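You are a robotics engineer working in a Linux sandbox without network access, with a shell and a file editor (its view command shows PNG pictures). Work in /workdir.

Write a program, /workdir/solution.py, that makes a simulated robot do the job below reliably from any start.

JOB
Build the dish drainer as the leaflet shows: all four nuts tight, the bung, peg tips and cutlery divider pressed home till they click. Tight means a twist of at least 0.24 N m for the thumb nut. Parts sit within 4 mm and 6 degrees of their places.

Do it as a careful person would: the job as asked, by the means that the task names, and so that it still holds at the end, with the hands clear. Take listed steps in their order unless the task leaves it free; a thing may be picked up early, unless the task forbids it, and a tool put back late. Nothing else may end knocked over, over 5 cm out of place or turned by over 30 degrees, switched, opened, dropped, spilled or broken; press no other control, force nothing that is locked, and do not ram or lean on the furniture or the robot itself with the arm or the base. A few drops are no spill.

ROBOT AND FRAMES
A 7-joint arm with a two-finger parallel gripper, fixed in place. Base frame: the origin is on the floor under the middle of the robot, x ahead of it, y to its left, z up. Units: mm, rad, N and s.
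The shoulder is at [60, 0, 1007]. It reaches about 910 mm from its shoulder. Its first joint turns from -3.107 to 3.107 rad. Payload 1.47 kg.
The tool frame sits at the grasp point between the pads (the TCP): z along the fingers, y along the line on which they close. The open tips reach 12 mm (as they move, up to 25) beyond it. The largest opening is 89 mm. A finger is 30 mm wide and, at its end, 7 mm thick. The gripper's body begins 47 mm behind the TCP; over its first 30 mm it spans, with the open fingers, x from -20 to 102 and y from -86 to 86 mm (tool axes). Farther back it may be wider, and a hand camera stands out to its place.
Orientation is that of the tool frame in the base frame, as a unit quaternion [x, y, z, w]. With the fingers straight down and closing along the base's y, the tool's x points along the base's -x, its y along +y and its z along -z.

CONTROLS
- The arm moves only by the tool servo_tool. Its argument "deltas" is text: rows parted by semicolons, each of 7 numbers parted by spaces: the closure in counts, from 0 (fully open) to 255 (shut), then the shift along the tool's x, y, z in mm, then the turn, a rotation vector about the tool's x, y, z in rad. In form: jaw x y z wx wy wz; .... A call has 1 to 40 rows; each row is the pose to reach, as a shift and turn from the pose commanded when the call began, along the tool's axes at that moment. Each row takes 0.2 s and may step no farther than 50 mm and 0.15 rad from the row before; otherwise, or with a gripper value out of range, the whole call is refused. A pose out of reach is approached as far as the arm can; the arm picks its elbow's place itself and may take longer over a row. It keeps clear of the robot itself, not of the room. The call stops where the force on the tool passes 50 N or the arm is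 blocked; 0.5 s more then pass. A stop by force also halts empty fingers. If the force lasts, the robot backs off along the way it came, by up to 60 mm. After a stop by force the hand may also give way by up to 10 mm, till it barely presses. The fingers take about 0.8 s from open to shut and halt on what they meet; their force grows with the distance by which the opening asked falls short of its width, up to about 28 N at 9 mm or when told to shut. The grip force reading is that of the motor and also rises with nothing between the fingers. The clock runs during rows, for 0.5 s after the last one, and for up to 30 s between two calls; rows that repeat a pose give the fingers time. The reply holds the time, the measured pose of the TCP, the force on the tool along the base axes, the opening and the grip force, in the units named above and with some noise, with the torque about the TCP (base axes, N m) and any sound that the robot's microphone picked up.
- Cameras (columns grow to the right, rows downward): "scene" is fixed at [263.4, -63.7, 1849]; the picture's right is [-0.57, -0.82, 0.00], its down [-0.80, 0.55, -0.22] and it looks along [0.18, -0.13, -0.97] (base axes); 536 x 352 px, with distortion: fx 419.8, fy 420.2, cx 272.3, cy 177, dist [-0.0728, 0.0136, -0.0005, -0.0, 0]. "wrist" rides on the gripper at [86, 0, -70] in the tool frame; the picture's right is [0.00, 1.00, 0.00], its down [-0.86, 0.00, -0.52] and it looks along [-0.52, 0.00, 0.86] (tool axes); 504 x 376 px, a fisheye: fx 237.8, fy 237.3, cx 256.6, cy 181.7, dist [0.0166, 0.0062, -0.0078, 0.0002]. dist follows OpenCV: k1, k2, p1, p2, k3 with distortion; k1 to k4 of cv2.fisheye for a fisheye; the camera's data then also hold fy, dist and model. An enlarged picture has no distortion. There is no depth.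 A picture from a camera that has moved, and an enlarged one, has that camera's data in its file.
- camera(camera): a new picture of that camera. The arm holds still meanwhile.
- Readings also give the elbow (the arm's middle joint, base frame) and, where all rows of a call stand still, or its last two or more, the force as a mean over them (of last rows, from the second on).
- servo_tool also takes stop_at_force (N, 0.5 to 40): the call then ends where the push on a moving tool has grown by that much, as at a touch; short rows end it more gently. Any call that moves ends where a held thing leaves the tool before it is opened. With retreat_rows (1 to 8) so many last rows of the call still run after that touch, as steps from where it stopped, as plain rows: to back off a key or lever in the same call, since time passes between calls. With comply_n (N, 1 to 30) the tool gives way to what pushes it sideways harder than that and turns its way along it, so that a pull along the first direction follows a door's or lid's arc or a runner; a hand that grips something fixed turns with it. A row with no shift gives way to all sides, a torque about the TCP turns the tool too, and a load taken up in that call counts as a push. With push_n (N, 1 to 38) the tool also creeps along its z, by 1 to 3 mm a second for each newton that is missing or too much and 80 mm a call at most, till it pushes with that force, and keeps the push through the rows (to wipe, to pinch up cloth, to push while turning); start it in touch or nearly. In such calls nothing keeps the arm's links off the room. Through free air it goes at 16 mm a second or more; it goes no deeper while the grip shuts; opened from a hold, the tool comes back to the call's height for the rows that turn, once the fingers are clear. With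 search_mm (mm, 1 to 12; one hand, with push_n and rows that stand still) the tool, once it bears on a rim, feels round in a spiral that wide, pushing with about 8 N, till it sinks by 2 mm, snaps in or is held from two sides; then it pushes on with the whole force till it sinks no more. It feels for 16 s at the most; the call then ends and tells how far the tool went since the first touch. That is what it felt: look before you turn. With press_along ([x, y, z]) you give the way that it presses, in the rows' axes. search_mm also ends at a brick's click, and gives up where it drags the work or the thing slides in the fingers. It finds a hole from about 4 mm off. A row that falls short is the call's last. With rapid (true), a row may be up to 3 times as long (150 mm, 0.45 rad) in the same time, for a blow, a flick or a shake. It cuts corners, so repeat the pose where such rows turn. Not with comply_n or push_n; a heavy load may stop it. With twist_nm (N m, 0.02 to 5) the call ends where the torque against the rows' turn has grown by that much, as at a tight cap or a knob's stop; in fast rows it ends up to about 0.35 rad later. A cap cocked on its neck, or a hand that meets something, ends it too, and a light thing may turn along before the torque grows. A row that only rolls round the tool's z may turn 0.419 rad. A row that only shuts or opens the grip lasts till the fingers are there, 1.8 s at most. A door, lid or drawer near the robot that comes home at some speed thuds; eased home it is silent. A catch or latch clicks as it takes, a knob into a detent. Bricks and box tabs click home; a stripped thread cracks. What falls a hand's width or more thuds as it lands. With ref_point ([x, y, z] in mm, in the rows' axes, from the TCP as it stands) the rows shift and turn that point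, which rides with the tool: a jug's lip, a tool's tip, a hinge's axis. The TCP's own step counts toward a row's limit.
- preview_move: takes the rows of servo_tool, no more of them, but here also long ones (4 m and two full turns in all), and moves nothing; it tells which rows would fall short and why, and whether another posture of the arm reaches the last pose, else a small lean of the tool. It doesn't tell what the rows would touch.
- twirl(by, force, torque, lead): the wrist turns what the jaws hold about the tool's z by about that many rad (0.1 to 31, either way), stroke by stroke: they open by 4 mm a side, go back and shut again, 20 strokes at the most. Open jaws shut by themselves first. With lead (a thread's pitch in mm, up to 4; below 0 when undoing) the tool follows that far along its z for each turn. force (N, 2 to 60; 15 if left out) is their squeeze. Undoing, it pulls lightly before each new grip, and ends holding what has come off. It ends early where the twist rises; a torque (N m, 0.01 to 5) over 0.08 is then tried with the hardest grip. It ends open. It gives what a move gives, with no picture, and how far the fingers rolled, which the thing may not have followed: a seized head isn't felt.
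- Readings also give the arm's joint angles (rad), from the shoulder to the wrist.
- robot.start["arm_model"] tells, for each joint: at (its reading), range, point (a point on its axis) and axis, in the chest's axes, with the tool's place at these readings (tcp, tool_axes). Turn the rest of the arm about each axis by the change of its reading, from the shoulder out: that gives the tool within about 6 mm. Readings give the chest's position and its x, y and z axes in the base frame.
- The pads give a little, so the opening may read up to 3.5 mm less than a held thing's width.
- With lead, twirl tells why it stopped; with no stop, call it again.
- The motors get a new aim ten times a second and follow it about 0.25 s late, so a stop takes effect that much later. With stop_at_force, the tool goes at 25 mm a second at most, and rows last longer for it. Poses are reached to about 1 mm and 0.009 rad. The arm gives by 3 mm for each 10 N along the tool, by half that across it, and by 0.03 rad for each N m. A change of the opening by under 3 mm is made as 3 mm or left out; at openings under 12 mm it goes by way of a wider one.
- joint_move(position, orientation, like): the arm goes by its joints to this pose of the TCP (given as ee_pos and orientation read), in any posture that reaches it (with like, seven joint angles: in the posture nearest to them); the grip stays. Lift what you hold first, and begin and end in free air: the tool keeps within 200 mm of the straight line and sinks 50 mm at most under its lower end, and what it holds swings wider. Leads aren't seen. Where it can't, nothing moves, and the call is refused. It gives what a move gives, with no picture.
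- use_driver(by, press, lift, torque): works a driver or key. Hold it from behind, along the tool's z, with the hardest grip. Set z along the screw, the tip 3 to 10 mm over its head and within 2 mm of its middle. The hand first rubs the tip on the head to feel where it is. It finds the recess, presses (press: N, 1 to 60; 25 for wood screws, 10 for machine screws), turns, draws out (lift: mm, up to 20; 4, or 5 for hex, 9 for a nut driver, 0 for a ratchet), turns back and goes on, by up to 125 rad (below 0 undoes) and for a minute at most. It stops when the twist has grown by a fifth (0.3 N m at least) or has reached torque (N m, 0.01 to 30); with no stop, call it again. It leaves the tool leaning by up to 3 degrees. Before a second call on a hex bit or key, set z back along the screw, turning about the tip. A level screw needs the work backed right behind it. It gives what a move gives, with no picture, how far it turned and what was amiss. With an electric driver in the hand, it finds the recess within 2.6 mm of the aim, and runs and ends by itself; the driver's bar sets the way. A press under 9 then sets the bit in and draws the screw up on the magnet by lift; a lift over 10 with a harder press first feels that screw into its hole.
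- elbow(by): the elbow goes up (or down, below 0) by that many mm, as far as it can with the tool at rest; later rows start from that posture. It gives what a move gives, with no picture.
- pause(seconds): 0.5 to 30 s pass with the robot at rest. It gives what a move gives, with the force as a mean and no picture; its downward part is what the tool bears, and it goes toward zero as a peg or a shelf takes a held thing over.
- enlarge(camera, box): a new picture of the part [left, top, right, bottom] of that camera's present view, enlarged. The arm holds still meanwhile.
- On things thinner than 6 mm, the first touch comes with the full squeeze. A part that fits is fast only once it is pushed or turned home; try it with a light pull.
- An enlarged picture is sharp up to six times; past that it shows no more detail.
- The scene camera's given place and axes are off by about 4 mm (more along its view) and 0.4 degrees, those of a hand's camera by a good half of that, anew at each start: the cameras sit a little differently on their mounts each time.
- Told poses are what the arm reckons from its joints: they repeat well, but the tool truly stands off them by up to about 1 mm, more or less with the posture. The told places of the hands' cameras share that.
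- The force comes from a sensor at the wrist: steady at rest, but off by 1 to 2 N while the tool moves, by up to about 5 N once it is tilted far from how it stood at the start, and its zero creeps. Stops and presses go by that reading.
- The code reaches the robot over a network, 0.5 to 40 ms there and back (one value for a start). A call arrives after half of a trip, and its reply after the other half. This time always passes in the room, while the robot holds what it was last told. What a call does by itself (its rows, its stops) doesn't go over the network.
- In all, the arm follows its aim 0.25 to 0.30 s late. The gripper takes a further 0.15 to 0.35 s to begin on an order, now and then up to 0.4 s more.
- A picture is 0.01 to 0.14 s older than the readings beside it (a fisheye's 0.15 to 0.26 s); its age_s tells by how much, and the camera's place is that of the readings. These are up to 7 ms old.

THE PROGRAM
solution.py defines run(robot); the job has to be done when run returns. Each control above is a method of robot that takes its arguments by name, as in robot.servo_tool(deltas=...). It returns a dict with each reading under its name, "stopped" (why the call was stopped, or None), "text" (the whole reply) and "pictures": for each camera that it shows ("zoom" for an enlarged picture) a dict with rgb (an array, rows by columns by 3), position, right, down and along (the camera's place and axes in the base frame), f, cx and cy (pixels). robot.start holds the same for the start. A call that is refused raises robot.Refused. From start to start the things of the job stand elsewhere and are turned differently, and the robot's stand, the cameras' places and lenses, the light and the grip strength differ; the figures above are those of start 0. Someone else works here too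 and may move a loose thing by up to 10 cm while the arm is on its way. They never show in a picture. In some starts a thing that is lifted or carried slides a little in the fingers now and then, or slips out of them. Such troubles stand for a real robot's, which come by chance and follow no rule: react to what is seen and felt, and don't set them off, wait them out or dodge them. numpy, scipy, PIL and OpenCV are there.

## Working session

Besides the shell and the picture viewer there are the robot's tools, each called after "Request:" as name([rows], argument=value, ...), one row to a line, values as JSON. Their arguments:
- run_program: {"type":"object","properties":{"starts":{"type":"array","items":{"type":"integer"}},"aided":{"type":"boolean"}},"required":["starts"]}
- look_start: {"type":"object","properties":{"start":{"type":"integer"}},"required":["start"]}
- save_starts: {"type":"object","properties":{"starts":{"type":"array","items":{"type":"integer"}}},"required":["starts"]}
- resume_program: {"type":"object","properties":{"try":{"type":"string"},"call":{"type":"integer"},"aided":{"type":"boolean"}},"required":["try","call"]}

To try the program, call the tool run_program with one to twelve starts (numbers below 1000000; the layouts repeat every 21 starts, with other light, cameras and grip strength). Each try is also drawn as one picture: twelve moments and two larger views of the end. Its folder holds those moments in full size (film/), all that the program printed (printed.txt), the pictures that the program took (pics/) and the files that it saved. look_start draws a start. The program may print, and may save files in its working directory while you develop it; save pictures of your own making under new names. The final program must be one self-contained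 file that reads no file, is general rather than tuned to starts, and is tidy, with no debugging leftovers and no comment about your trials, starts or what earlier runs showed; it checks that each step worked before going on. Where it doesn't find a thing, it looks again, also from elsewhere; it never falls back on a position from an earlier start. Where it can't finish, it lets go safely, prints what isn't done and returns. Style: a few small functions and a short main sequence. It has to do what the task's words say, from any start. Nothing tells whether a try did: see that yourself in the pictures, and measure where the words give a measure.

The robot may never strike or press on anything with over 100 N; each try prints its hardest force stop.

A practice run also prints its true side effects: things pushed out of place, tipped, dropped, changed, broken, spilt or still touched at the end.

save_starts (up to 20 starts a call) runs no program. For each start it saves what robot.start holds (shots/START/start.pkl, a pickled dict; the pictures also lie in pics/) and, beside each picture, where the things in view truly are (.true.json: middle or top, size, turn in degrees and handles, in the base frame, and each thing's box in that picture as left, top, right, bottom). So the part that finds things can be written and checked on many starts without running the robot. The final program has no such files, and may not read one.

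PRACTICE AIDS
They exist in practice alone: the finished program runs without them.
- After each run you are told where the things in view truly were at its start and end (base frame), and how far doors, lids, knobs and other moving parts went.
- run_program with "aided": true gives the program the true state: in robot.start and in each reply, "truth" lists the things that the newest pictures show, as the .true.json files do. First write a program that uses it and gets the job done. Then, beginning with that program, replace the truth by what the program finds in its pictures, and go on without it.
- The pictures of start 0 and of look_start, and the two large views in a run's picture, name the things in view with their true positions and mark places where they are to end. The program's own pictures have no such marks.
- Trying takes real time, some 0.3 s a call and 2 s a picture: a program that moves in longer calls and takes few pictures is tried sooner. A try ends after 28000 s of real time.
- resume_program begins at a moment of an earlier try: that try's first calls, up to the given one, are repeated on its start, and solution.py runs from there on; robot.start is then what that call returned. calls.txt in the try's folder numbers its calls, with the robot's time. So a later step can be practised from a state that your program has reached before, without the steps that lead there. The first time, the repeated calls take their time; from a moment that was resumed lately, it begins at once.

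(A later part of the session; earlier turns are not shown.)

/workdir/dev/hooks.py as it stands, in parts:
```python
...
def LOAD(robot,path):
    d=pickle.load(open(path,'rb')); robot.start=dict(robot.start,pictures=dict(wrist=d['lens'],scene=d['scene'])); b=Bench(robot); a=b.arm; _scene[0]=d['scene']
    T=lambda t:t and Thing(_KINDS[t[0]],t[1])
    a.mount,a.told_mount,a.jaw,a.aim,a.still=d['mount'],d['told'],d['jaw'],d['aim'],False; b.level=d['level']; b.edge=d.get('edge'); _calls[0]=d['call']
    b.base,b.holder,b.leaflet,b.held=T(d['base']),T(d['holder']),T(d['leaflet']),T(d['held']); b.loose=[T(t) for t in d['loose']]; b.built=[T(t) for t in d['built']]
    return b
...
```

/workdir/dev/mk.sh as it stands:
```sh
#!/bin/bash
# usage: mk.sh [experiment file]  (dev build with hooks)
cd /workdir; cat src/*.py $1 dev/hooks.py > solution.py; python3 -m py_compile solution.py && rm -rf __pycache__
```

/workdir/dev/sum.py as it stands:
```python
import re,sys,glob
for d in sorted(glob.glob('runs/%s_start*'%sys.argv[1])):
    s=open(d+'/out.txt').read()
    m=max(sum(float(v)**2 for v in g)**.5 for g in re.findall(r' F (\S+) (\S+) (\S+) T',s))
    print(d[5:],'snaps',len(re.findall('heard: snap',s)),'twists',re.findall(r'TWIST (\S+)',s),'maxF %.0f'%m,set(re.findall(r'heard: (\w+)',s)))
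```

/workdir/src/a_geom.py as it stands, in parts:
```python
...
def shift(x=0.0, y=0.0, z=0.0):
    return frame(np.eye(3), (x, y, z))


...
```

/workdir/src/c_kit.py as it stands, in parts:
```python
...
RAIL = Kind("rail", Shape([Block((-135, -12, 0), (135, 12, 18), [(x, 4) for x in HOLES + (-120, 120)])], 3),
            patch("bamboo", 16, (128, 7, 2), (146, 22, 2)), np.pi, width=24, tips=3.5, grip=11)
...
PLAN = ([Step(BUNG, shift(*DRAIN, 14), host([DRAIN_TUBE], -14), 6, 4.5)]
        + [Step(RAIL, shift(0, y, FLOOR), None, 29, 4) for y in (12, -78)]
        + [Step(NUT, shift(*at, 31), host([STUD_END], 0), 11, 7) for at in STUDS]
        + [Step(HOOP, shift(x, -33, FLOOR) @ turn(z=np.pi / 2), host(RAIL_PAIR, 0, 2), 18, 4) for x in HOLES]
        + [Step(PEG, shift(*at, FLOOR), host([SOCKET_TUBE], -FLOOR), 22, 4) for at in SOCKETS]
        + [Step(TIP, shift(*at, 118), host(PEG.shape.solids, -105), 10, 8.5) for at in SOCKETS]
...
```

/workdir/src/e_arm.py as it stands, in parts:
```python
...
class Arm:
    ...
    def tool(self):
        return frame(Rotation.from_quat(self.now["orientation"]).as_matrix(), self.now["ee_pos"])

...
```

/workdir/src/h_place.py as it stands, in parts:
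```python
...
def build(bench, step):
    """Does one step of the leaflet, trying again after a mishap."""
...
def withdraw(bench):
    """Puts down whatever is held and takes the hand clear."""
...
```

```bash
cd /workdir && cat > dev/x9.py <<'E'

def run(robot):
    b=LOAD(robot,'/workdir/runs/058_start162/state_150.pkl'); a=b.arm; a.aim=a.tool; a.jaw=255
    b.loose=[p for p in b.loose if p.kind is not RAIL]; b.lost=a.tool@shift(z=28)
    build(b,PLAN[2]); withdraw(b)
E
bash dev/mk.sh dev/x9.py
```

```text
(no output)
```

Request:
resume_program(try="058_start162", call=166)

```text
start 162: the program ran to its end; ended at 379 s after 73 calls; force stops 0; side effects: none; picture: runs/060_start162/film.png
truly, at the start (base frame, mm): dish drainer base middle [540.0, -102.0, 761.0], turned -83.0 degrees; bamboo rail middle [421.0, 99.0, 749.0], turned 0.0 degrees; bamboo rail middle [519.0, 157.0, 749.0], turned -6.0 degrees; plate hoop middle [502.0, -340.0, 795.0], turned -94.0 degrees; plate hoop middle [500.0, -376.0, 795.0], turned -94.0 degrees; plate hoop middle [498.0, -412.0, 795.0], turned -94.0 degrees; plate hoop middle [496.0, -444.0, 795.0], turned -94.0 degrees; plate hoop middle [493.0, -484.0, 795.0], turned -94.0 degrees; glass peg middle [601.0, -357.0, 801.0], turned -94.0 degrees; glass peg middle [598.0, -416.0, 801.0], turned -94.0 degrees; glass peg middle [594.0, -476.0, 801.0], turned -94.0 degrees; cutlery cup middle [597.0, 325.0, 790.0], turned -132.0 degrees; drain bung middle [309.0, -414.0, 753.0], turned 22.0 degrees; thumb nut middle [361.0, 265.0, 748.0], turned -12.0 degrees; thumb nut middle [373.0, -93.0, 748.0], turned 160.0 degrees; thumb nut middle [345.0, -227.0, 748.0], turned 176.0 degrees
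truly, at the end (base frame, mm): dish drainer base middle [540.0, -102.0, 761.0], turned -83.0 degrees; bamboo rail middle [463.0, -112.0, 762.0], turned 97.0 degrees; bamboo rail middle [552.0, -100.0, 762.0], turned -83.0 degrees; plate hoop middle [502.0, -340.0, 795.0], turned -94.0 degrees; plate hoop middle [500.0, -376.0, 795.0], turned -94.0 degrees; plate hoop middle [498.0, -412.0, 795.0], turned -94.0 degrees; plate hoop middle [496.0, -444.0, 795.0], turned -94.0 degrees; plate hoop middle [493.0, -484.0, 795.0], turned -94.0 degrees; glass peg middle [601.0, -357.0, 801.0], turned -94.0 degrees; glass peg middle [598.0, -416.0, 801.0], turned -94.0 degrees; glass peg middle [594.0, -476.0, 801.0], turned -94.0 degrees; cutlery cup middle [597.0, 325.0, 790.0], turned -132.0 degrees; drain bung middle [509.0, -124.0, 767.0], turned 59.0 degrees; thumb nut middle [361.0, 265.0, 748.0], turned -12.0 degrees; thumb nut middle [373.0, -93.0, 748.0], turned 160.0 degrees; thumb nut middle [345.0, -227.0, 748.0], turned 176.0 degrees
trying again: the rail does not go in as it is held
```

```bash
cd /workdir && rm -rf backup/src_061 && cp -r src backup/src_061 && bash dev/mk.sh
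```

```text
(no output)
```

Request:
run_program(starts=[164,165,166,167,168,169,170,171,172,173,174,175])

```text
start 164: the program ran to its end; ended at 1174 s after 758 calls; force stops 0; side effects: none; picture: runs/061_start164/film.png
truly, at the start (base frame, mm): dish drainer base middle [454.0, -186.0, 761.0], turned -89.0 degrees; bamboo rail middle [422.0, 5.0, 749.0], turned 0.0 degrees; bamboo rail middle [381.0, 95.0, 749.0], turned 3.0 degrees; plate hoop middle [384.0, -495.0, 795.0], turned -88.0 degrees; plate hoop middle [385.0, -531.0, 795.0], turned -88.0 degrees; plate hoop middle [387.0, -567.0, 795.0], turned -88.0 degrees; plate hoop middle [388.0, -598.0, 795.0], turned -88.0 degrees; plate hoop middle [390.0, -639.0, 795.0], turned -88.0 degrees; glass peg middle [484.0, -500.0, 801.0], turned -88.0 degrees; glass peg middle [487.0, -560.0, 801.0], turned -88.0 degrees; glass peg middle [489.0, -620.0, 801.0], turned -88.0 degrees; cutlery cup middle [537.0, 180.0, 790.0], turned -70.0 degrees; drain bung middle [237.0, -687.0, 753.0], turned -8.0 degrees; thumb nut middle [250.0, -97.0, 748.0], turned -95.0 degrees; thumb nut middle [247.0, -256.0, 748.0], turned 44.0 degrees; thumb nut middle [262.0, -149.0, 748.0], turned 78.0 degrees
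truly, at the end (base frame, mm): dish drainer base middle [453.0, -186.0, 761.0], turned -89.0 degrees; bamboo rail middle [465.0, -186.0, 762.0], turned -89.0 degrees; bamboo rail middle [375.0, -188.0, 762.0], turned -89.0 degrees; plate hoop middle [419.0, -151.0, 804.0], turned -89.0 degrees; plate hoop middle [418.0, -115.0, 804.0], turned -88.0 degrees; plate hoop middle [421.0, -223.0, 804.0], turned -89.0 degrees; plate hoop middle [420.0, -185.0, 804.0], turned -89.0 degrees; plate hoop middle [422.0, -259.0, 804.0], turned 91.0 degrees; glass peg middle [525.0, -66.0, 810.0], turned -44.0 degrees; glass peg middle [526.0, -138.0, 810.0], turned -74.0 degrees; glass peg middle [528.0, -210.0, 810.0], turned -89.0 degrees; cutlery cup middle [531.0, -290.0, 803.0], turned -144.0 degrees; drain bung middle [420.0, -205.0, 767.0], turned 38.0 degrees; thumb nut middle [372.0, -68.0, 779.0], turned -86.0 degrees; thumb nut middle [378.0, -308.0, 779.0], turned 8.0 degrees; thumb nut middle [462.0, -66.0, 779.0], turned 102.0 degrees

start 165: the program ran to its end; ended at 1101 s after 738 calls; force stops 0; side effects: none; picture: runs/061_start165/film.png
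truly, at the start (base frame, mm): dish drainer base middle [546.0, 94.0, 761.0], turned 91.0 degrees; bamboo rail middle [496.0, 296.0, 749.0], turned 6.0 degrees; bamboo rail middle [698.0, 394.0, 749.0], turned -6.0 degrees; plate hoop middle [608.0, -175.0, 795.0], turned -106.0 degrees; plate hoop middle [598.0, -210.0, 795.0], turned -106.0 degrees; plate hoop middle [588.0, -245.0, 795.0], turned -106.0 degrees; plate hoop middle [580.0, -275.0, 795.0], turned -106.0 degrees; plate hoop middle [569.0, -314.0, 795.0], turned -106.0 degrees; glass peg middle [701.0, -211.0, 801.0], turned -106.0 degrees; glass peg middle [685.0, -269.0, 801.0], turned -106.0 degrees; glass peg middle [669.0, -327.0, 801.0], turned -106.0 degrees; cutlery cup middle [347.0, 547.0, 790.0], turned -93.0 degrees; drain bung middle [321.0, -297.0, 753.0], turned -147.0 degrees; thumb nut middle [385.0, 179.0, 748.0], turned -125.0 degrees; thumb nut middle [507.0, 395.0, 748.0], turned 133.0 degrees; thumb nut middle [345.0, 28.0, 748.0], turned -95.0 degrees
truly, at the end (base frame, mm): dish drainer base middle [545.0, 94.0, 761.0], turned 92.0 degrees; bamboo rail middle [533.0, 94.0, 762.0], turned 91.0 degrees; bamboo rail middle [623.0, 97.0, 762.0], turned 92.0 degrees; plate hoop middle [579.0, 96.0, 804.0], turned -88.0 degrees; plate hoop middle [580.0, 59.0, 804.0], turned -89.0 degrees; plate hoop middle [577.0, 167.0, 804.0], turned -88.0 degrees; plate hoop middle [577.0, 131.0, 804.0], turned -88.0 degrees; plate hoop middle [580.0, 23.0, 804.0], turned -89.0 degrees; glass peg middle [469.0, 118.0, 810.0], turned -43.0 degrees; glass peg middle [474.0, -26.0, 810.0], turned -28.0 degrees; glass peg middle [471.0, 45.0, 810.0], turned -29.0 degrees; cutlery cup middle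 [468.0, 198.0, 803.0], turned -106.0 degrees; drain bung middle [578.0, 113.0, 767.0], turned -85.0 degrees; thumb nut middle [627.0, -24.0, 779.0], turned -145.0 degrees; thumb nut middle [530.0, 213.0, 779.0], turned 112.0 degrees; thumb nut middle [537.0, -26.0, 779.0], turned -101.0 degrees
trying again: the rail did not go in

start 166: the program ran to its end; ended at 1071 s after 698 calls; force stops 0; side effects: none; picture: runs/061_start166/film.png
truly, at the start (base frame, mm): dish drainer base middle [487.0, -31.0, 761.0], turned -90.0 degrees; bamboo rail middle [557.0, 182.0, 749.0], turned -4.0 degrees; bamboo rail middle [532.0, 277.0, 749.0], turned -11.0 degrees; plate hoop middle [609.0, -333.0, 795.0], turned -114.0 degrees; plate hoop middle [594.0, -366.0, 795.0], turned -114.0 degrees; plate hoop middle [579.0, -399.0, 795.0], turned -114.0 degrees; plate hoop middle [566.0, -427.0, 795.0], turned -114.0 degrees; plate hoop middle [549.0, -464.0, 795.0], turned -114.0 degrees; glass peg middle [696.0, -383.0, 801.0], turned -114.0 degrees; glass peg middle [671.0, -438.0, 801.0], turned -114.0 degrees; glass peg middle [646.0, -493.0, 801.0], turned -114.0 degrees; cutlery cup middle [488.0, 383.0, 790.0], turned 124.0 degrees; drain bung middle [666.0, -195.0, 753.0], turned -156.0 degrees; thumb nut middle [677.0, 82.0, 748.0], turned -5.0 degrees; thumb nut middle [307.0, -109.0, 748.0], turned -10.0 degrees; thumb nut middle [424.0, -275.0, 748.0], turned 109.0 degrees
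truly, at the end (base frame, mm): dish drainer base middle [486.0, -31.0, 761.0], turned -90.0 degrees; bamboo rail middle [498.0, -32.0, 762.0], turned -90.0 degrees; bamboo rail middle [408.0, -31.0, 762.0], turned -90.0 degrees; plate hoop middle [453.0, -31.0, 804.0], turned -90.0 degrees; plate hoop middle [454.0, 4.0, 804.0], turned -90.0 degrees; plate hoop middle [453.0, -103.0, 804.0], turned -90.0 degrees; plate hoop middle [453.0, -69.0, 804.0], turned -90.0 degrees; plate hoop middle [454.0, 41.0, 804.0], turned -90.0 degrees; glass peg middle [561.0, 86.0, 810.0], turned -60.0 degrees; glass peg middle [561.0, 14.0, 810.0], turned -60.0 degrees; glass peg middle [561.0, -58.0, 810.0], turned -75.0 degrees; cutlery cup middle [560.0, -139.0, 803.0], turned 19.0 degrees; drain bung middle [453.0, -49.0, 767.0], turned -126.0 degrees; thumb nut middle [498.0, 89.0, 779.0], turned -147.0 degrees; thumb nut middle [408.0, 89.0, 779.0], turned 30.0 degrees; thumb nut middle [498.0, -151.0, 779.0], turned 116.0 degrees

start 167: the program ran to its end; ended at 1131 s after 719 calls; force stops 0; side effects: none; picture: runs/061_start167/film.png
truly, at the start (base frame, mm): dish drainer base middle [473.0, -45.0, 761.0], turned -90.0 degrees; bamboo rail middle [488.0, 161.0, 749.0], turned 1.0 degrees; bamboo rail middle [505.0, 266.0, 749.0], turned -1.0 degrees; plate hoop middle [456.0, -329.0, 795.0], turned -91.0 degrees; plate hoop middle [455.0, -365.0, 795.0], turned -91.0 degrees; plate hoop middle [455.0, -401.0, 795.0], turned -91.0 degrees; plate hoop middle [454.0, -432.0, 795.0], turned -91.0 degrees; plate hoop middle [453.0, -472.0, 795.0], turned -91.0 degrees; glass peg middle [556.0, -340.0, 801.0], turned -91.0 degrees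; glass peg middle [555.0, -400.0, 801.0], turned -91.0 degrees; glass peg middle [553.0, -460.0, 801.0], turned -91.0 degrees; cutlery cup middle [471.0, 346.0, 790.0], turned 164.0 degrees; drain bung middle [309.0, -94.0, 753.0], turned 101.0 degrees; thumb nut middle [306.0, -18.0, 748.0], turned -97.0 degrees; thumb nut middle [320.0, -244.0, 748.0], turned 147.0 degrees; thumb nut middle [434.0, -246.0, 748.0], turned 33.0 degrees
truly, at the end (base frame, mm): dish drainer base middle [472.0, -45.0, 761.0], turned -90.0 degrees; bamboo rail middle [484.0, -44.0, 762.0], turned -90.0 degrees; bamboo rail middle [394.0, -44.0, 762.0], turned 90.0 degrees; plate hoop middle [439.0, -44.0, 804.0], turned -90.0 degrees; plate hoop middle [440.0, -9.0, 804.0], turned -90.0 degrees; plate hoop middle [439.0, -116.0, 804.0], turned -90.0 degrees; plate hoop middle [439.0, -81.0, 804.0], turned -90.0 degrees; plate hoop middle [440.0, 25.0, 804.0], turned -90.0 degrees; glass peg middle [547.0, 1.0, 810.0], turned -15.0 degrees; glass peg middle [547.0, 73.0, 810.0], turned -14.0 degrees; glass peg middle [546.0, -71.0, 810.0], turned -91.0 degrees; cutlery cup middle [546.0, -152.0, 803.0], turned 58.0 degrees; drain bung middle [439.0, -62.0, 767.0], turned 100.0 degrees; thumb nut middle [485.0, 75.0, 779.0], turned -89.0 degrees; thumb nut middle [395.0, 76.0, 779.0], turned -129.0 degrees; thumb nut middle [393.0, -164.0, 779.0], turned -95.0 degrees
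trying again: the rail did not go in

start 168: the program ran to its end; ended at 1178 s after 745 calls; force stops 0; side effects: none; picture: runs/061_start168/film.png
truly, at the start (base frame, mm): dish drainer base middle [542.0, -187.0, 761.0], turned -86.0 degrees; bamboo rail middle [521.0, 47.0, 749.0], turned 11.0 degrees; bamboo rail middle [595.0, 145.0, 749.0], turned 177.0 degrees; plate hoop middle [490.0, -449.0, 795.0], turned -91.0 degrees; plate hoop middle [490.0, -485.0, 795.0], turned -91.0 degrees; plate hoop middle [489.0, -521.0, 795.0], turned -91.0 degrees; plate hoop middle [489.0, -553.0, 795.0], turned -91.0 degrees; plate hoop middle [488.0, -593.0, 795.0], turned -91.0 degrees; glass peg middle [590.0, -461.0, 801.0], turned -91.0 degrees; glass peg middle [589.0, -521.0, 801.0], turned -91.0 degrees; glass peg middle [588.0, -581.0, 801.0], turned -91.0 degrees; cutlery cup middle [586.0, 233.0, 790.0], turned -13.0 degrees; drain bung middle [273.0, -30.0, 753.0], turned 136.0 degrees; thumb nut middle [339.0, -70.0, 748.0], turned -116.0 degrees; thumb nut middle [329.0, -369.0, 748.0], turned -27.0 degrees; thumb nut middle [328.0, -174.0, 748.0], turned -103.0 degrees
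truly, at the end (base frame, mm): dish drainer base middle [540.0, -187.0, 761.0], turned -86.0 degrees; bamboo rail middle [552.0, -186.0, 762.0], turned -86.0 degrees; bamboo rail middle [463.0, -192.0, 762.0], turned -86.0 degrees; plate hoop middle [506.0, -155.0, 804.0], turned -86.0 degrees; plate hoop middle [502.0, -117.0, 804.0], turned -86.0 degrees; plate hoop middle [507.0, -189.0, 804.0], turned -86.0 degrees; plate hoop middle [510.0, -225.0, 804.0], turned 94.0 degrees; plate hoop middle [513.0, -259.0, 804.0], turned 94.0 degrees; glass peg middle [607.0, -64.0, 810.0], turned -41.0 degrees; glass peg middle [612.0, -136.0, 810.0], turned -101.0 degrees; glass peg middle [616.0, -207.0, 810.0], turned -101.0 degrees; cutlery cup middle [621.0, -287.0, 803.0], turned -99.0 degrees; drain bung middle [509.0, -207.0, 767.0], turned 125.0 degrees; thumb nut middle [454.0, -72.0, 779.0], turned -121.0 degrees; thumb nut middle [471.0, -312.0, 779.0], turned -14.0 degrees; thumb nut middle [544.0, -66.0, 779.0], turned -91.0 degrees

start 169: the program ran to its end; ended at 1121 s after 729 calls; force stops 0; side effects: none; picture: runs/061_start169/film.png
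truly, at the start (base frame, mm): dish drainer base middle [427.0, 306.0, 761.0], turned -52.0 degrees; bamboo rail middle [324.0, 508.0, 749.0], turned 40.0 degrees; bamboo rail middle [270.0, 563.0, 749.0], turned 36.0 degrees; plate hoop middle [600.0, 113.0, 795.0], turned -50.0 degrees; plate hoop middle [623.0, 85.0, 795.0], turned -50.0 degrees; plate hoop middle [647.0, 58.0, 795.0], turned -50.0 degrees; plate hoop middle [667.0, 34.0, 795.0], turned -50.0 degrees; plate hoop middle [693.0, 3.0, 795.0], turned -50.0 degrees; glass peg middle [683.0, 170.0, 801.0], turned -50.0 degrees; glass peg middle [721.0, 124.0, 801.0], turned -50.0 degrees; glass peg middle [760.0, 79.0, 801.0], turned -50.0 degrees; cutlery cup middle [256.0, 673.0, 790.0], turned 19.0 degrees; drain bung middle [432.0, 63.0, 753.0], turned 75.0 degrees; thumb nut middle [168.0, 429.0, 748.0], turned -139.0 degrees; thumb nut middle [78.0, 457.0, 748.0], turned 83.0 degrees; thumb nut middle [516.0, -21.0, 748.0], turned 11.0 degrees
truly, at the end (base frame, mm): dish drainer base middle [426.0, 305.0, 761.0], turned -52.0 degrees; bamboo rail middle [436.0, 313.0, 762.0], turned 128.0 degrees; bamboo rail middle [365.0, 257.0, 762.0], turned 128.0 degrees; plate hoop middle [401.0, 285.0, 804.0], turned -53.0 degrees; plate hoop middle [378.0, 314.0, 804.0], turned -52.0 degrees; plate hoop middle [445.0, 228.0, 804.0], turned -52.0 degrees; plate hoop middle [421.0, 258.0, 804.0], turned -52.0 degrees; plate hoop middle [357.0, 342.0, 804.0], turned -52.0 degrees; glass peg middle [413.0, 444.0, 810.0], turned 23.0 degrees; glass peg middle [457.0, 387.0, 810.0], turned 53.0 degrees; glass peg middle [501.0, 331.0, 810.0], turned -22.0 degrees; cutlery cup middle [550.0, 266.0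, 803.0], turned -63.0 degrees; drain bung middle [411.0, 270.0, 767.0], turned 128.0 degrees; thumb nut middle [362.0, 407.0, 779.0], turned -167.0 degrees; thumb nut middle [291.0, 352.0, 779.0], turned 40.0 degrees; thumb nut middle [510.0, 217.0, 779.0], turned 42.0 degrees

start 170: the program ran to its end; ended at 1113 s after 716 calls; force stops 0; side effects: none; picture: runs/061_start170/film.png
truly, at the start (base frame, mm): dish drainer base middle [530.0, -153.0, 761.0], turned -86.0 degrees; bamboo rail middle [523.0, 65.0, 749.0], turned 179.0 degrees; bamboo rail middle [529.0, 131.0, 749.0], turned 3.0 degrees; plate hoop middle [482.0, -431.0, 795.0], turned -84.0 degrees; plate hoop middle [486.0, -466.0, 795.0], turned -84.0 degrees; plate hoop middle [490.0, -502.0, 795.0], turned -84.0 degrees; plate hoop middle [493.0, -533.0, 795.0], turned -84.0 degrees; plate hoop middle [497.0, -574.0, 795.0], turned -84.0 degrees; glass peg middle [583.0, -430.0, 801.0], turned -84.0 degrees; glass peg middle [589.0, -489.0, 801.0], turned -84.0 degrees; glass peg middle [595.0, -549.0, 801.0], turned -84.0 degrees; cutlery cup middle [505.0, 305.0, 790.0], turned -157.0 degrees; drain bung middle [373.0, -148.0, 753.0], turned -84.0 degrees; thumb nut middle [314.0, 155.0, 748.0], turned -136.0 degrees; thumb nut middle [365.0, -434.0, 748.0], turned -35.0 degrees; thumb nut middle [359.0, -265.0, 748.0], turned 164.0 degrees
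truly, at the end (base frame, mm): dish drainer base middle [530.0, -153.0, 761.0], turned -86.0 degrees; bamboo rail middle [542.0, -152.0, 762.0], turned 94.0 degrees; bamboo rail middle [452.0, -159.0, 762.0], turned -86.0 degrees; plate hoop middle [495.0, -120.0, 804.0], turned -85.0 degrees; plate hoop middle [492.0, -84.0, 804.0], turned -86.0 degrees; plate hoop middle [498.0, -155.0, 804.0], turned -86.0 degrees; plate hoop middle [500.0, -192.0, 804.0], turned -86.0 degrees; plate hoop middle [503.0, -227.0, 804.0], turned 94.0 degrees; glass peg middle [596.0, -31.0, 810.0], turned -26.0 degrees; glass peg middle [601.0, -102.0, 810.0], turned -71.0 degrees; glass peg middle [606.0, -174.0, 810.0], turned -101.0 degrees; cutlery cup middle [611.0, -253.0, 803.0], turned 132.0 degrees; drain bung middle [498.0, -173.0, 767.0], turned -95.0 degrees; thumb nut middle [444.0, -39.0, 779.0], turned 177.0 degrees; thumb nut middle [550.0, -272.0, 779.0], turned 97.0 degrees; thumb nut middle [534.0, -33.0, 779.0], turned -157.0 degrees
trying again: the hoop has moved in the fingers

start 171: the program ran to its end; ended at 1103 s after 709 calls; force stops 0; side effects: none; picture: runs/061_start171/film.png
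truly, at the start (base frame, mm): dish drainer base middle [506.0, 443.0, 761.0], turned -48.0 degrees; bamboo rail middle [330.0, 550.0, 749.0], turned 45.0 degrees; bamboo rail middle [273.0, 573.0, 749.0], turned 43.0 degrees; plate hoop middle [658.0, 183.0, 795.0], turned -37.0 degrees; plate hoop middle [687.0, 161.0, 795.0], turned -37.0 degrees; plate hoop middle [715.0, 139.0, 795.0], turned -37.0 degrees; plate hoop middle [740.0, 120.0, 795.0], turned -37.0 degrees; plate hoop middle [773.0, 96.0, 795.0], turned -37.0 degrees; glass peg middle [726.0, 256.0, 801.0], turned -37.0 degrees; glass peg middle [774.0, 220.0, 801.0], turned -37.0 degrees; glass peg middle [822.0, 184.0, 801.0], turned -37.0 degrees; cutlery cup middle [74.0, 697.0, 790.0], turned 0.0 degrees; drain bung middle [633.0, 38.0, 753.0], turned -166.0 degrees; thumb nut middle [424.0, 267.0, 748.0], turned -132.0 degrees; thumb nut middle [278.0, 382.0, 748.0], turned 55.0 degrees; thumb nut middle [344.0, 386.0, 748.0], turned 173.0 degrees
truly, at the end (base frame, mm): dish drainer base middle [506.0, 443.0, 761.0], turned -48.0 degrees; bamboo rail middle [448.0, 390.0, 762.0], turned 132.0 degrees; bamboo rail middle [515.0, 451.0, 762.0], turned 132.0 degrees; plate hoop middle [458.0, 446.0, 804.0], turned -48.0 degrees; plate hoop middle [433.0, 474.0, 804.0], turned -48.0 degrees; plate hoop middle [482.0, 421.0, 804.0], turned -47.0 degrees; plate hoop middle [506.0, 394.0, 804.0], turned -48.0 degrees; plate hoop middle [530.0, 367.0, 804.0], turned 132.0 degrees; glass peg middle [482.0, 580.0, 810.0], turned 12.0 degrees; glass peg middle [530.0, 527.0, 810.0], turned 27.0 degrees; glass peg middle [579.0, 474.0, 810.0], turned 12.0 degrees; cutlery cup middle [633.0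, 416.0, 803.0], turned -93.0 degrees; drain bung middle [494.0, 407.0, 767.0], turned -94.0 degrees; thumb nut middle [596.0, 362.0, 779.0], turned -129.0 degrees; thumb nut middle [434.0, 539.0, 779.0], turned 44.0 degrees; thumb nut middle [367.0, 479.0, 779.0], turned 179.0 degrees

start 172: the program ran to its end; ended at 1140 s after 741 calls; force stops 0; side effects: none; picture: runs/061_start172/film.png
truly, at the start (base frame, mm): dish drainer base middle [417.0, 325.0, 761.0], turned -45.0 degrees; bamboo rail middle [307.0, 674.0, 749.0], turned 39.0 degrees; bamboo rail middle [233.0, 434.0, 749.0], turned 42.0 degrees; plate hoop middle [605.0, 106.0, 795.0], turned -47.0 degrees; plate hoop middle [629.0, 80.0, 795.0], turned -47.0 degrees; plate hoop middle [654.0, 53.0, 795.0], turned -47.0 degrees; plate hoop middle [675.0, 30.0, 795.0], turned -47.0 degrees; plate hoop middle [703.0, 0.0, 795.0], turned -47.0 degrees; glass peg middle [685.0, 167.0, 801.0], turned -47.0 degrees; glass peg middle [725.0, 123.0, 801.0], turned -47.0 degrees; glass peg middle [766.0, 79.0, 801.0], turned -47.0 degrees; cutlery cup middle [57.0, 452.0, 790.0], turned -100.0 degrees; drain bung middle [487.0, 9.0, 753.0], turned 157.0 degrees; thumb nut middle [392.0, 99.0, 748.0], turned -83.0 degrees; thumb nut middle [194.0, 472.0, 748.0], turned -46.0 degrees; thumb nut middle [477.0, 99.0, 748.0], turned -50.0 degrees
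truly, at the end (base frame, mm): dish drainer base middle [416.0, 324.0, 761.0], turned -45.0 degrees; bamboo rail middle [360.0, 270.0, 762.0], turned -45.0 degrees; bamboo rail middle [425.0, 332.0, 762.0], turned 135.0 degrees; plate hoop middle [392.0, 301.0, 804.0], turned -45.0 degrees; plate hoop middle [367.0, 326.0, 804.0], turned -45.0 degrees; plate hoop middle [443.0, 250.0, 804.0], turned -45.0 degrees; plate hoop middle [418.0, 276.0, 804.0], turned -45.0 degrees; plate hoop middle [342.0, 352.0, 804.0], turned -45.0 degrees; glass peg middle [438.0, 409.0, 810.0], turned 30.0 degrees; glass peg middle [387.0, 460.0, 810.0], turned 31.0 degrees; glass peg middle [488.0, 359.0, 810.0], turned 30.0 degrees; cutlery cup middle [544.0, 302.0, 803.0], turned 155.0 degrees; drain bung middle [405.0, 288.0, 767.0], turned -143.0 degrees; thumb nut middle [340.0, 418.0, 779.0], turned -68.0 degrees; thumb nut middle [445.0, 184.0, 779.0], turned -60.0 degrees; thumb nut middle [509.0, 247.0, 779.0], turned -134.0 degrees
trying again: the rail did not go in

start 173: the program ran to its end; ended at 1169 s after 759 calls; force stops 0; side effects: none; picture: runs/061_start173/film.png
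truly, at the start (base frame, mm): dish drainer base middle [534.0, 296.0, 761.0], turned -52.0 degrees; bamboo rail middle [308.0, 372.0, 749.0], turned 52.0 degrees; bamboo rail middle [269.0, 431.0, 749.0], turned 46.0 degrees; plate hoop middle [618.0, 64.0, 795.0], turned -49.0 degrees; plate hoop middle [642.0, 37.0, 795.0], turned -49.0 degrees; plate hoop middle [665.0, 9.0, 795.0], turned -49.0 degrees; plate hoop middle [686.0, -14.0, 795.0], turned -49.0 degrees; plate hoop middle [712.0, -45.0, 795.0], turned -49.0 degrees; glass peg middle [700.0, 122.0, 801.0], turned -49.0 degrees; glass peg middle [739.0, 76.0, 801.0], turned -49.0 degrees; glass peg middle [779.0, 31.0, 801.0], turned -49.0 degrees; cutlery cup middle [327.0, 584.0, 790.0], turned -145.0 degrees; drain bung middle [463.0, 73.0, 753.0], turned -95.0 degrees; thumb nut middle [176.0, 435.0, 748.0], turned -132.0 degrees; thumb nut middle [393.0, 163.0, 748.0], turned -83.0 degrees; thumb nut middle [574.0, -64.0, 748.0], turned -113.0 degrees
truly, at the end (base frame, mm): dish drainer base middle [534.0, 296.0, 761.0], turned -52.0 degrees; bamboo rail middle [543.0, 304.0, 762.0], turned -52.0 degrees; bamboo rail middle [472.0, 247.0, 762.0], turned -52.0 degrees; plate hoop middle [508.0, 276.0, 804.0], turned -52.0 degrees; plate hoop middle [485.0, 304.0, 804.0], turned -52.0 degrees; plate hoop middle [552.0, 219.0, 804.0], turned -52.0 degrees; plate hoop middle [530.0, 247.0, 804.0], turned -52.0 degrees; plate hoop middle [464.0, 330.0, 804.0], turned -51.0 degrees; glass peg middle [564.0, 379.0, 810.0], turned -22.0 degrees; glass peg middle [519.0, 435.0, 810.0], turned 8.0 degrees; glass peg middle [608.0, 322.0, 810.0], turned -52.0 degrees; cutlery cup middle [658.0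, 259.0, 803.0], turned 138.0 degrees; drain bung middle [519.0, 261.0, 767.0], turned -87.0 degrees; thumb nut middle [398.0, 342.0, 779.0], turned -158.0 degrees; thumb nut middle [617.0, 209.0, 779.0], turned -95.0 degrees; thumb nut middle [547.0, 153.0, 779.0], turned 37.0 degrees
trying again: the nut slipped out of the fingers

start 174: the program ran to its end; ended at 1214 s after 773 calls; force stops 0; side effects: none; picture: runs/061_start174/film.png
truly, at the start (base frame, mm): dish drainer base middle [537.0, 258.0, 761.0], turned -44.0 degrees; bamboo rail middle [450.0, 519.0, 749.0], turned -129.0 degrees; bamboo rail middle [313.0, 483.0, 749.0], turned 50.0 degrees; plate hoop middle [681.0, 90.0, 795.0], turned -43.0 degrees; plate hoop middle [707.0, 65.0, 795.0], turned -43.0 degrees; plate hoop middle [733.0, 40.0, 795.0], turned -43.0 degrees; plate hoop middle [756.0, 19.0, 795.0], turned -43.0 degrees; plate hoop middle [786.0, -9.0, 795.0], turned -43.0 degrees; glass peg middle [757.0, 156.0, 801.0], turned -43.0 degrees; glass peg middle [800.0, 115.0, 801.0], turned -43.0 degrees; glass peg middle [844.0, 73.0, 801.0], turned -43.0 degrees; cutlery cup middle [158.0, 619.0, 790.0], turned 95.0 degrees; drain bung middle [401.0, 130.0, 753.0], turned -14.0 degrees; thumb nut middle [340.0, 355.0, 748.0], turned -58.0 degrees; thumb nut middle [269.0, 223.0, 748.0], turned -62.0 degrees; thumb nut middle [629.0, -38.0, 748.0], turned 162.0 degrees
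truly, at the end (base frame, mm): dish drainer base middle [536.0, 258.0, 761.0], turned -44.0 degrees; bamboo rail middle [482.0, 202.0, 762.0], turned 136.0 degrees; bamboo rail middle [544.0, 266.0, 762.0], turned -45.0 degrees; plate hoop middle [489.0, 258.0, 804.0], turned -45.0 degrees; plate hoop middle [462.0, 285.0, 804.0], turned -45.0 degrees; plate hoop middle [513.0, 234.0, 804.0], turned -45.0 degrees; plate hoop middle [538.0, 209.0, 804.0], turned 135.0 degrees; plate hoop middle [565.0, 184.0, 804.0], turned 135.0 degrees; glass peg middle [504.0, 393.0, 810.0], turned 1.0 degrees; glass peg middle [556.0, 343.0, 810.0], turned -59.0 degrees; glass peg middle [607.0, 292.0, 810.0], turned 15.0 degrees; cutlery cup middle [664.0, 237.0, 803.0], turned 5.0 degrees; drain bung middle [526.0, 221.0, 767.0], turned 2.0 degrees; thumb nut middle [459.0, 350.0, 779.0], turned -63.0 degrees; thumb nut middle [396.0, 286.0, 779.0], turned -80.0 degrees; thumb nut middle [567.0, 118.0, 779.0], turned -69.0 degrees
trying again: the nut is not as it was

start 175: the program ran to its end; ended at 1336 s after 835 calls; force stops 0; side effects: none; picture: runs/061_start175/film.png
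truly, at the start (base frame, mm): dish drainer base middle [414.0, 364.0, 761.0], turned -42.0 degrees; bamboo rail middle [262.0, 492.0, 749.0], turned 42.0 degrees; bamboo rail middle [217.0, 519.0, 749.0], turned 43.0 degrees; plate hoop middle [649.0, 217.0, 795.0], turned -47.0 degrees; plate hoop middle [674.0, 191.0, 795.0], turned -47.0 degrees; plate hoop middle [699.0, 165.0, 795.0], turned -47.0 degrees; plate hoop middle [721.0, 142.0, 795.0], turned -47.0 degrees; plate hoop middle [749.0, 113.0, 795.0], turned -47.0 degrees; glass peg middle [729.0, 279.0, 801.0], turned -47.0 degrees; glass peg middle [770.0, 235.0, 801.0], turned -47.0 degrees; glass peg middle [811.0, 192.0, 801.0], turned -47.0 degrees; cutlery cup middle [179.0, 670.0, 790.0], turned 63.0 degrees; drain bung middle [609.0, 270.0, 753.0], turned 49.0 degrees; thumb nut middle [213.0, 267.0, 748.0], turned 35.0 degrees; thumb nut middle [430.0, 113.0, 748.0], turned 34.0 degrees; thumb nut middle [257.0, 229.0, 748.0], turned 137.0 degrees
truly, at the end (base frame, mm): dish drainer base middle [413.0, 362.0, 761.0], turned -42.0 degrees; bamboo rail middle [361.0, 305.0, 762.0], turned 138.0 degrees; bamboo rail middle [421.0, 371.0, 762.0], turned -42.0 degrees; plate hoop middle [364.0, 362.0, 804.0], turned -42.0 degrees; plate hoop middle [338.0, 386.0, 804.0], turned -42.0 degrees; plate hoop middle [391.0, 338.0, 804.0], turned -42.0 degrees; plate hoop middle [444.0, 290.0, 804.0], turned -42.0 degrees; plate hoop middle [418.0, 314.0, 804.0], turned -42.0 degrees; glass peg middle [376.0, 497.0, 810.0], turned 3.0 degrees; glass peg middle [429.0, 448.0, 810.0], turned 17.0 degrees; glass peg middle [483.0, 400.0, 810.0], turned 4.0 degrees; cutlery cup middle [541.0, 346.0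, 803.0], turned -9.0 degrees; drain bung middle [404.0, 326.0, 767.0], turned -38.0 degrees; thumb nut middle [510.0, 291.0, 779.0], turned 45.0 degrees; thumb nut middle [332.0, 452.0, 779.0], turned 150.0 degrees; thumb nut middle [450.0, 224.0, 779.0], turned 2.0 degrees
trying again: the rail slipped out of the fingers
trying again: the hoop did not go in
trying again: the tip slipped out of the fingers
trying again: the tip is not as it was
trying again: the tip does not go in as it is held
trying again: the tip is not as it was
```

```bash
cd /workdir && python dev/sum.py 061; cat src/*.py > solution.py; python3 -m py_compile solution.py && rm -rf __pycache__; cp solution.py backup/solution_062_clean.py; awk 'length>120' solution.py | wc -l; grep -n "open(\|pickle\|import" solution.py; sed -n 1,22p solution.py; python -m pyflakes solution.py 2>/dev/null | head
```

```text
061_start164 snaps 5 twists ['0.38', '0.38', '0.36', '0.38'] maxF 44 {'snap'}
061_start165 snaps 5 twists ['0.34', '0.35', '0.37', '0.34'] maxF 32 {'snap'}
061_start166 snaps 5 twists ['0.34', '0.41', '0.35', '0.34'] maxF 29 {'snap'}
061_start167 snaps 5 twists ['0.37', '0.34', '0.34', '0.39'] maxF 31 {'snap'}
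061_start168 snaps 5 twists ['0.36', '0.37', '0.37', '0.34'] maxF 37 {'snap'}
061_start169 snaps 5 twists ['0.34', '0.36', '0.37', '0.37'] maxF 46 {'snap'}
061_start170 snaps 5 twists ['0.36', '0.34', '0.36', '0.35'] maxF 28 {'snap'}
061_start171 snaps 5 twists ['0.35', '0.34', '0.41', '0.42'] maxF 22 {'snap'}
061_start172 snaps 5 twists ['0.34', '0.36', '0.35', '0.41'] maxF 42 {'snap'}
061_start173 snaps 5 twists ['0.34', '0.36', '0.38', '0.34'] maxF 27 {'snap'}
061_start174 snaps 5 twists ['0.36', '0.36', '0.34', '0.36'] maxF 32 {'snap'}
061_start175 snaps 5 twists ['0.35', '0.40', '0.34', '0.36'] maxF 27 {'snap'}
0
2:import copy
3:import functools
4:import itertools
5:import re
6:from dataclasses import dataclass
8:import cv2
9:import numpy as np
10:from numpy.linalg import inv
11:from scipy.ndimage import maximum_filter1d
12:from scipy.optimize import least_squares
13:from scipy.spatial import cKDTree
14:from scipy.spatial.transform import Rotation
"""Builds the dish drainer: bung, rails, nuts, hoops, pegs, peg tips, cup and divider."""
import copy
import functools
import itertools
import re
from dataclasses import dataclass

import cv2
import numpy as np
from numpy.linalg import inv
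from scipy.ndimage import maximum_filter1d
from scipy.optimize import least_squares
from scipy.spatial import cKDTree
from scipy.spatial.transform import Rotation

# ---------------------------------------------------------------- poses (4 x 4, mm and rad)

UP = np.array([0.0, 0.0, 1.0])
SAME = np.eye(4)


def first(entry):
```

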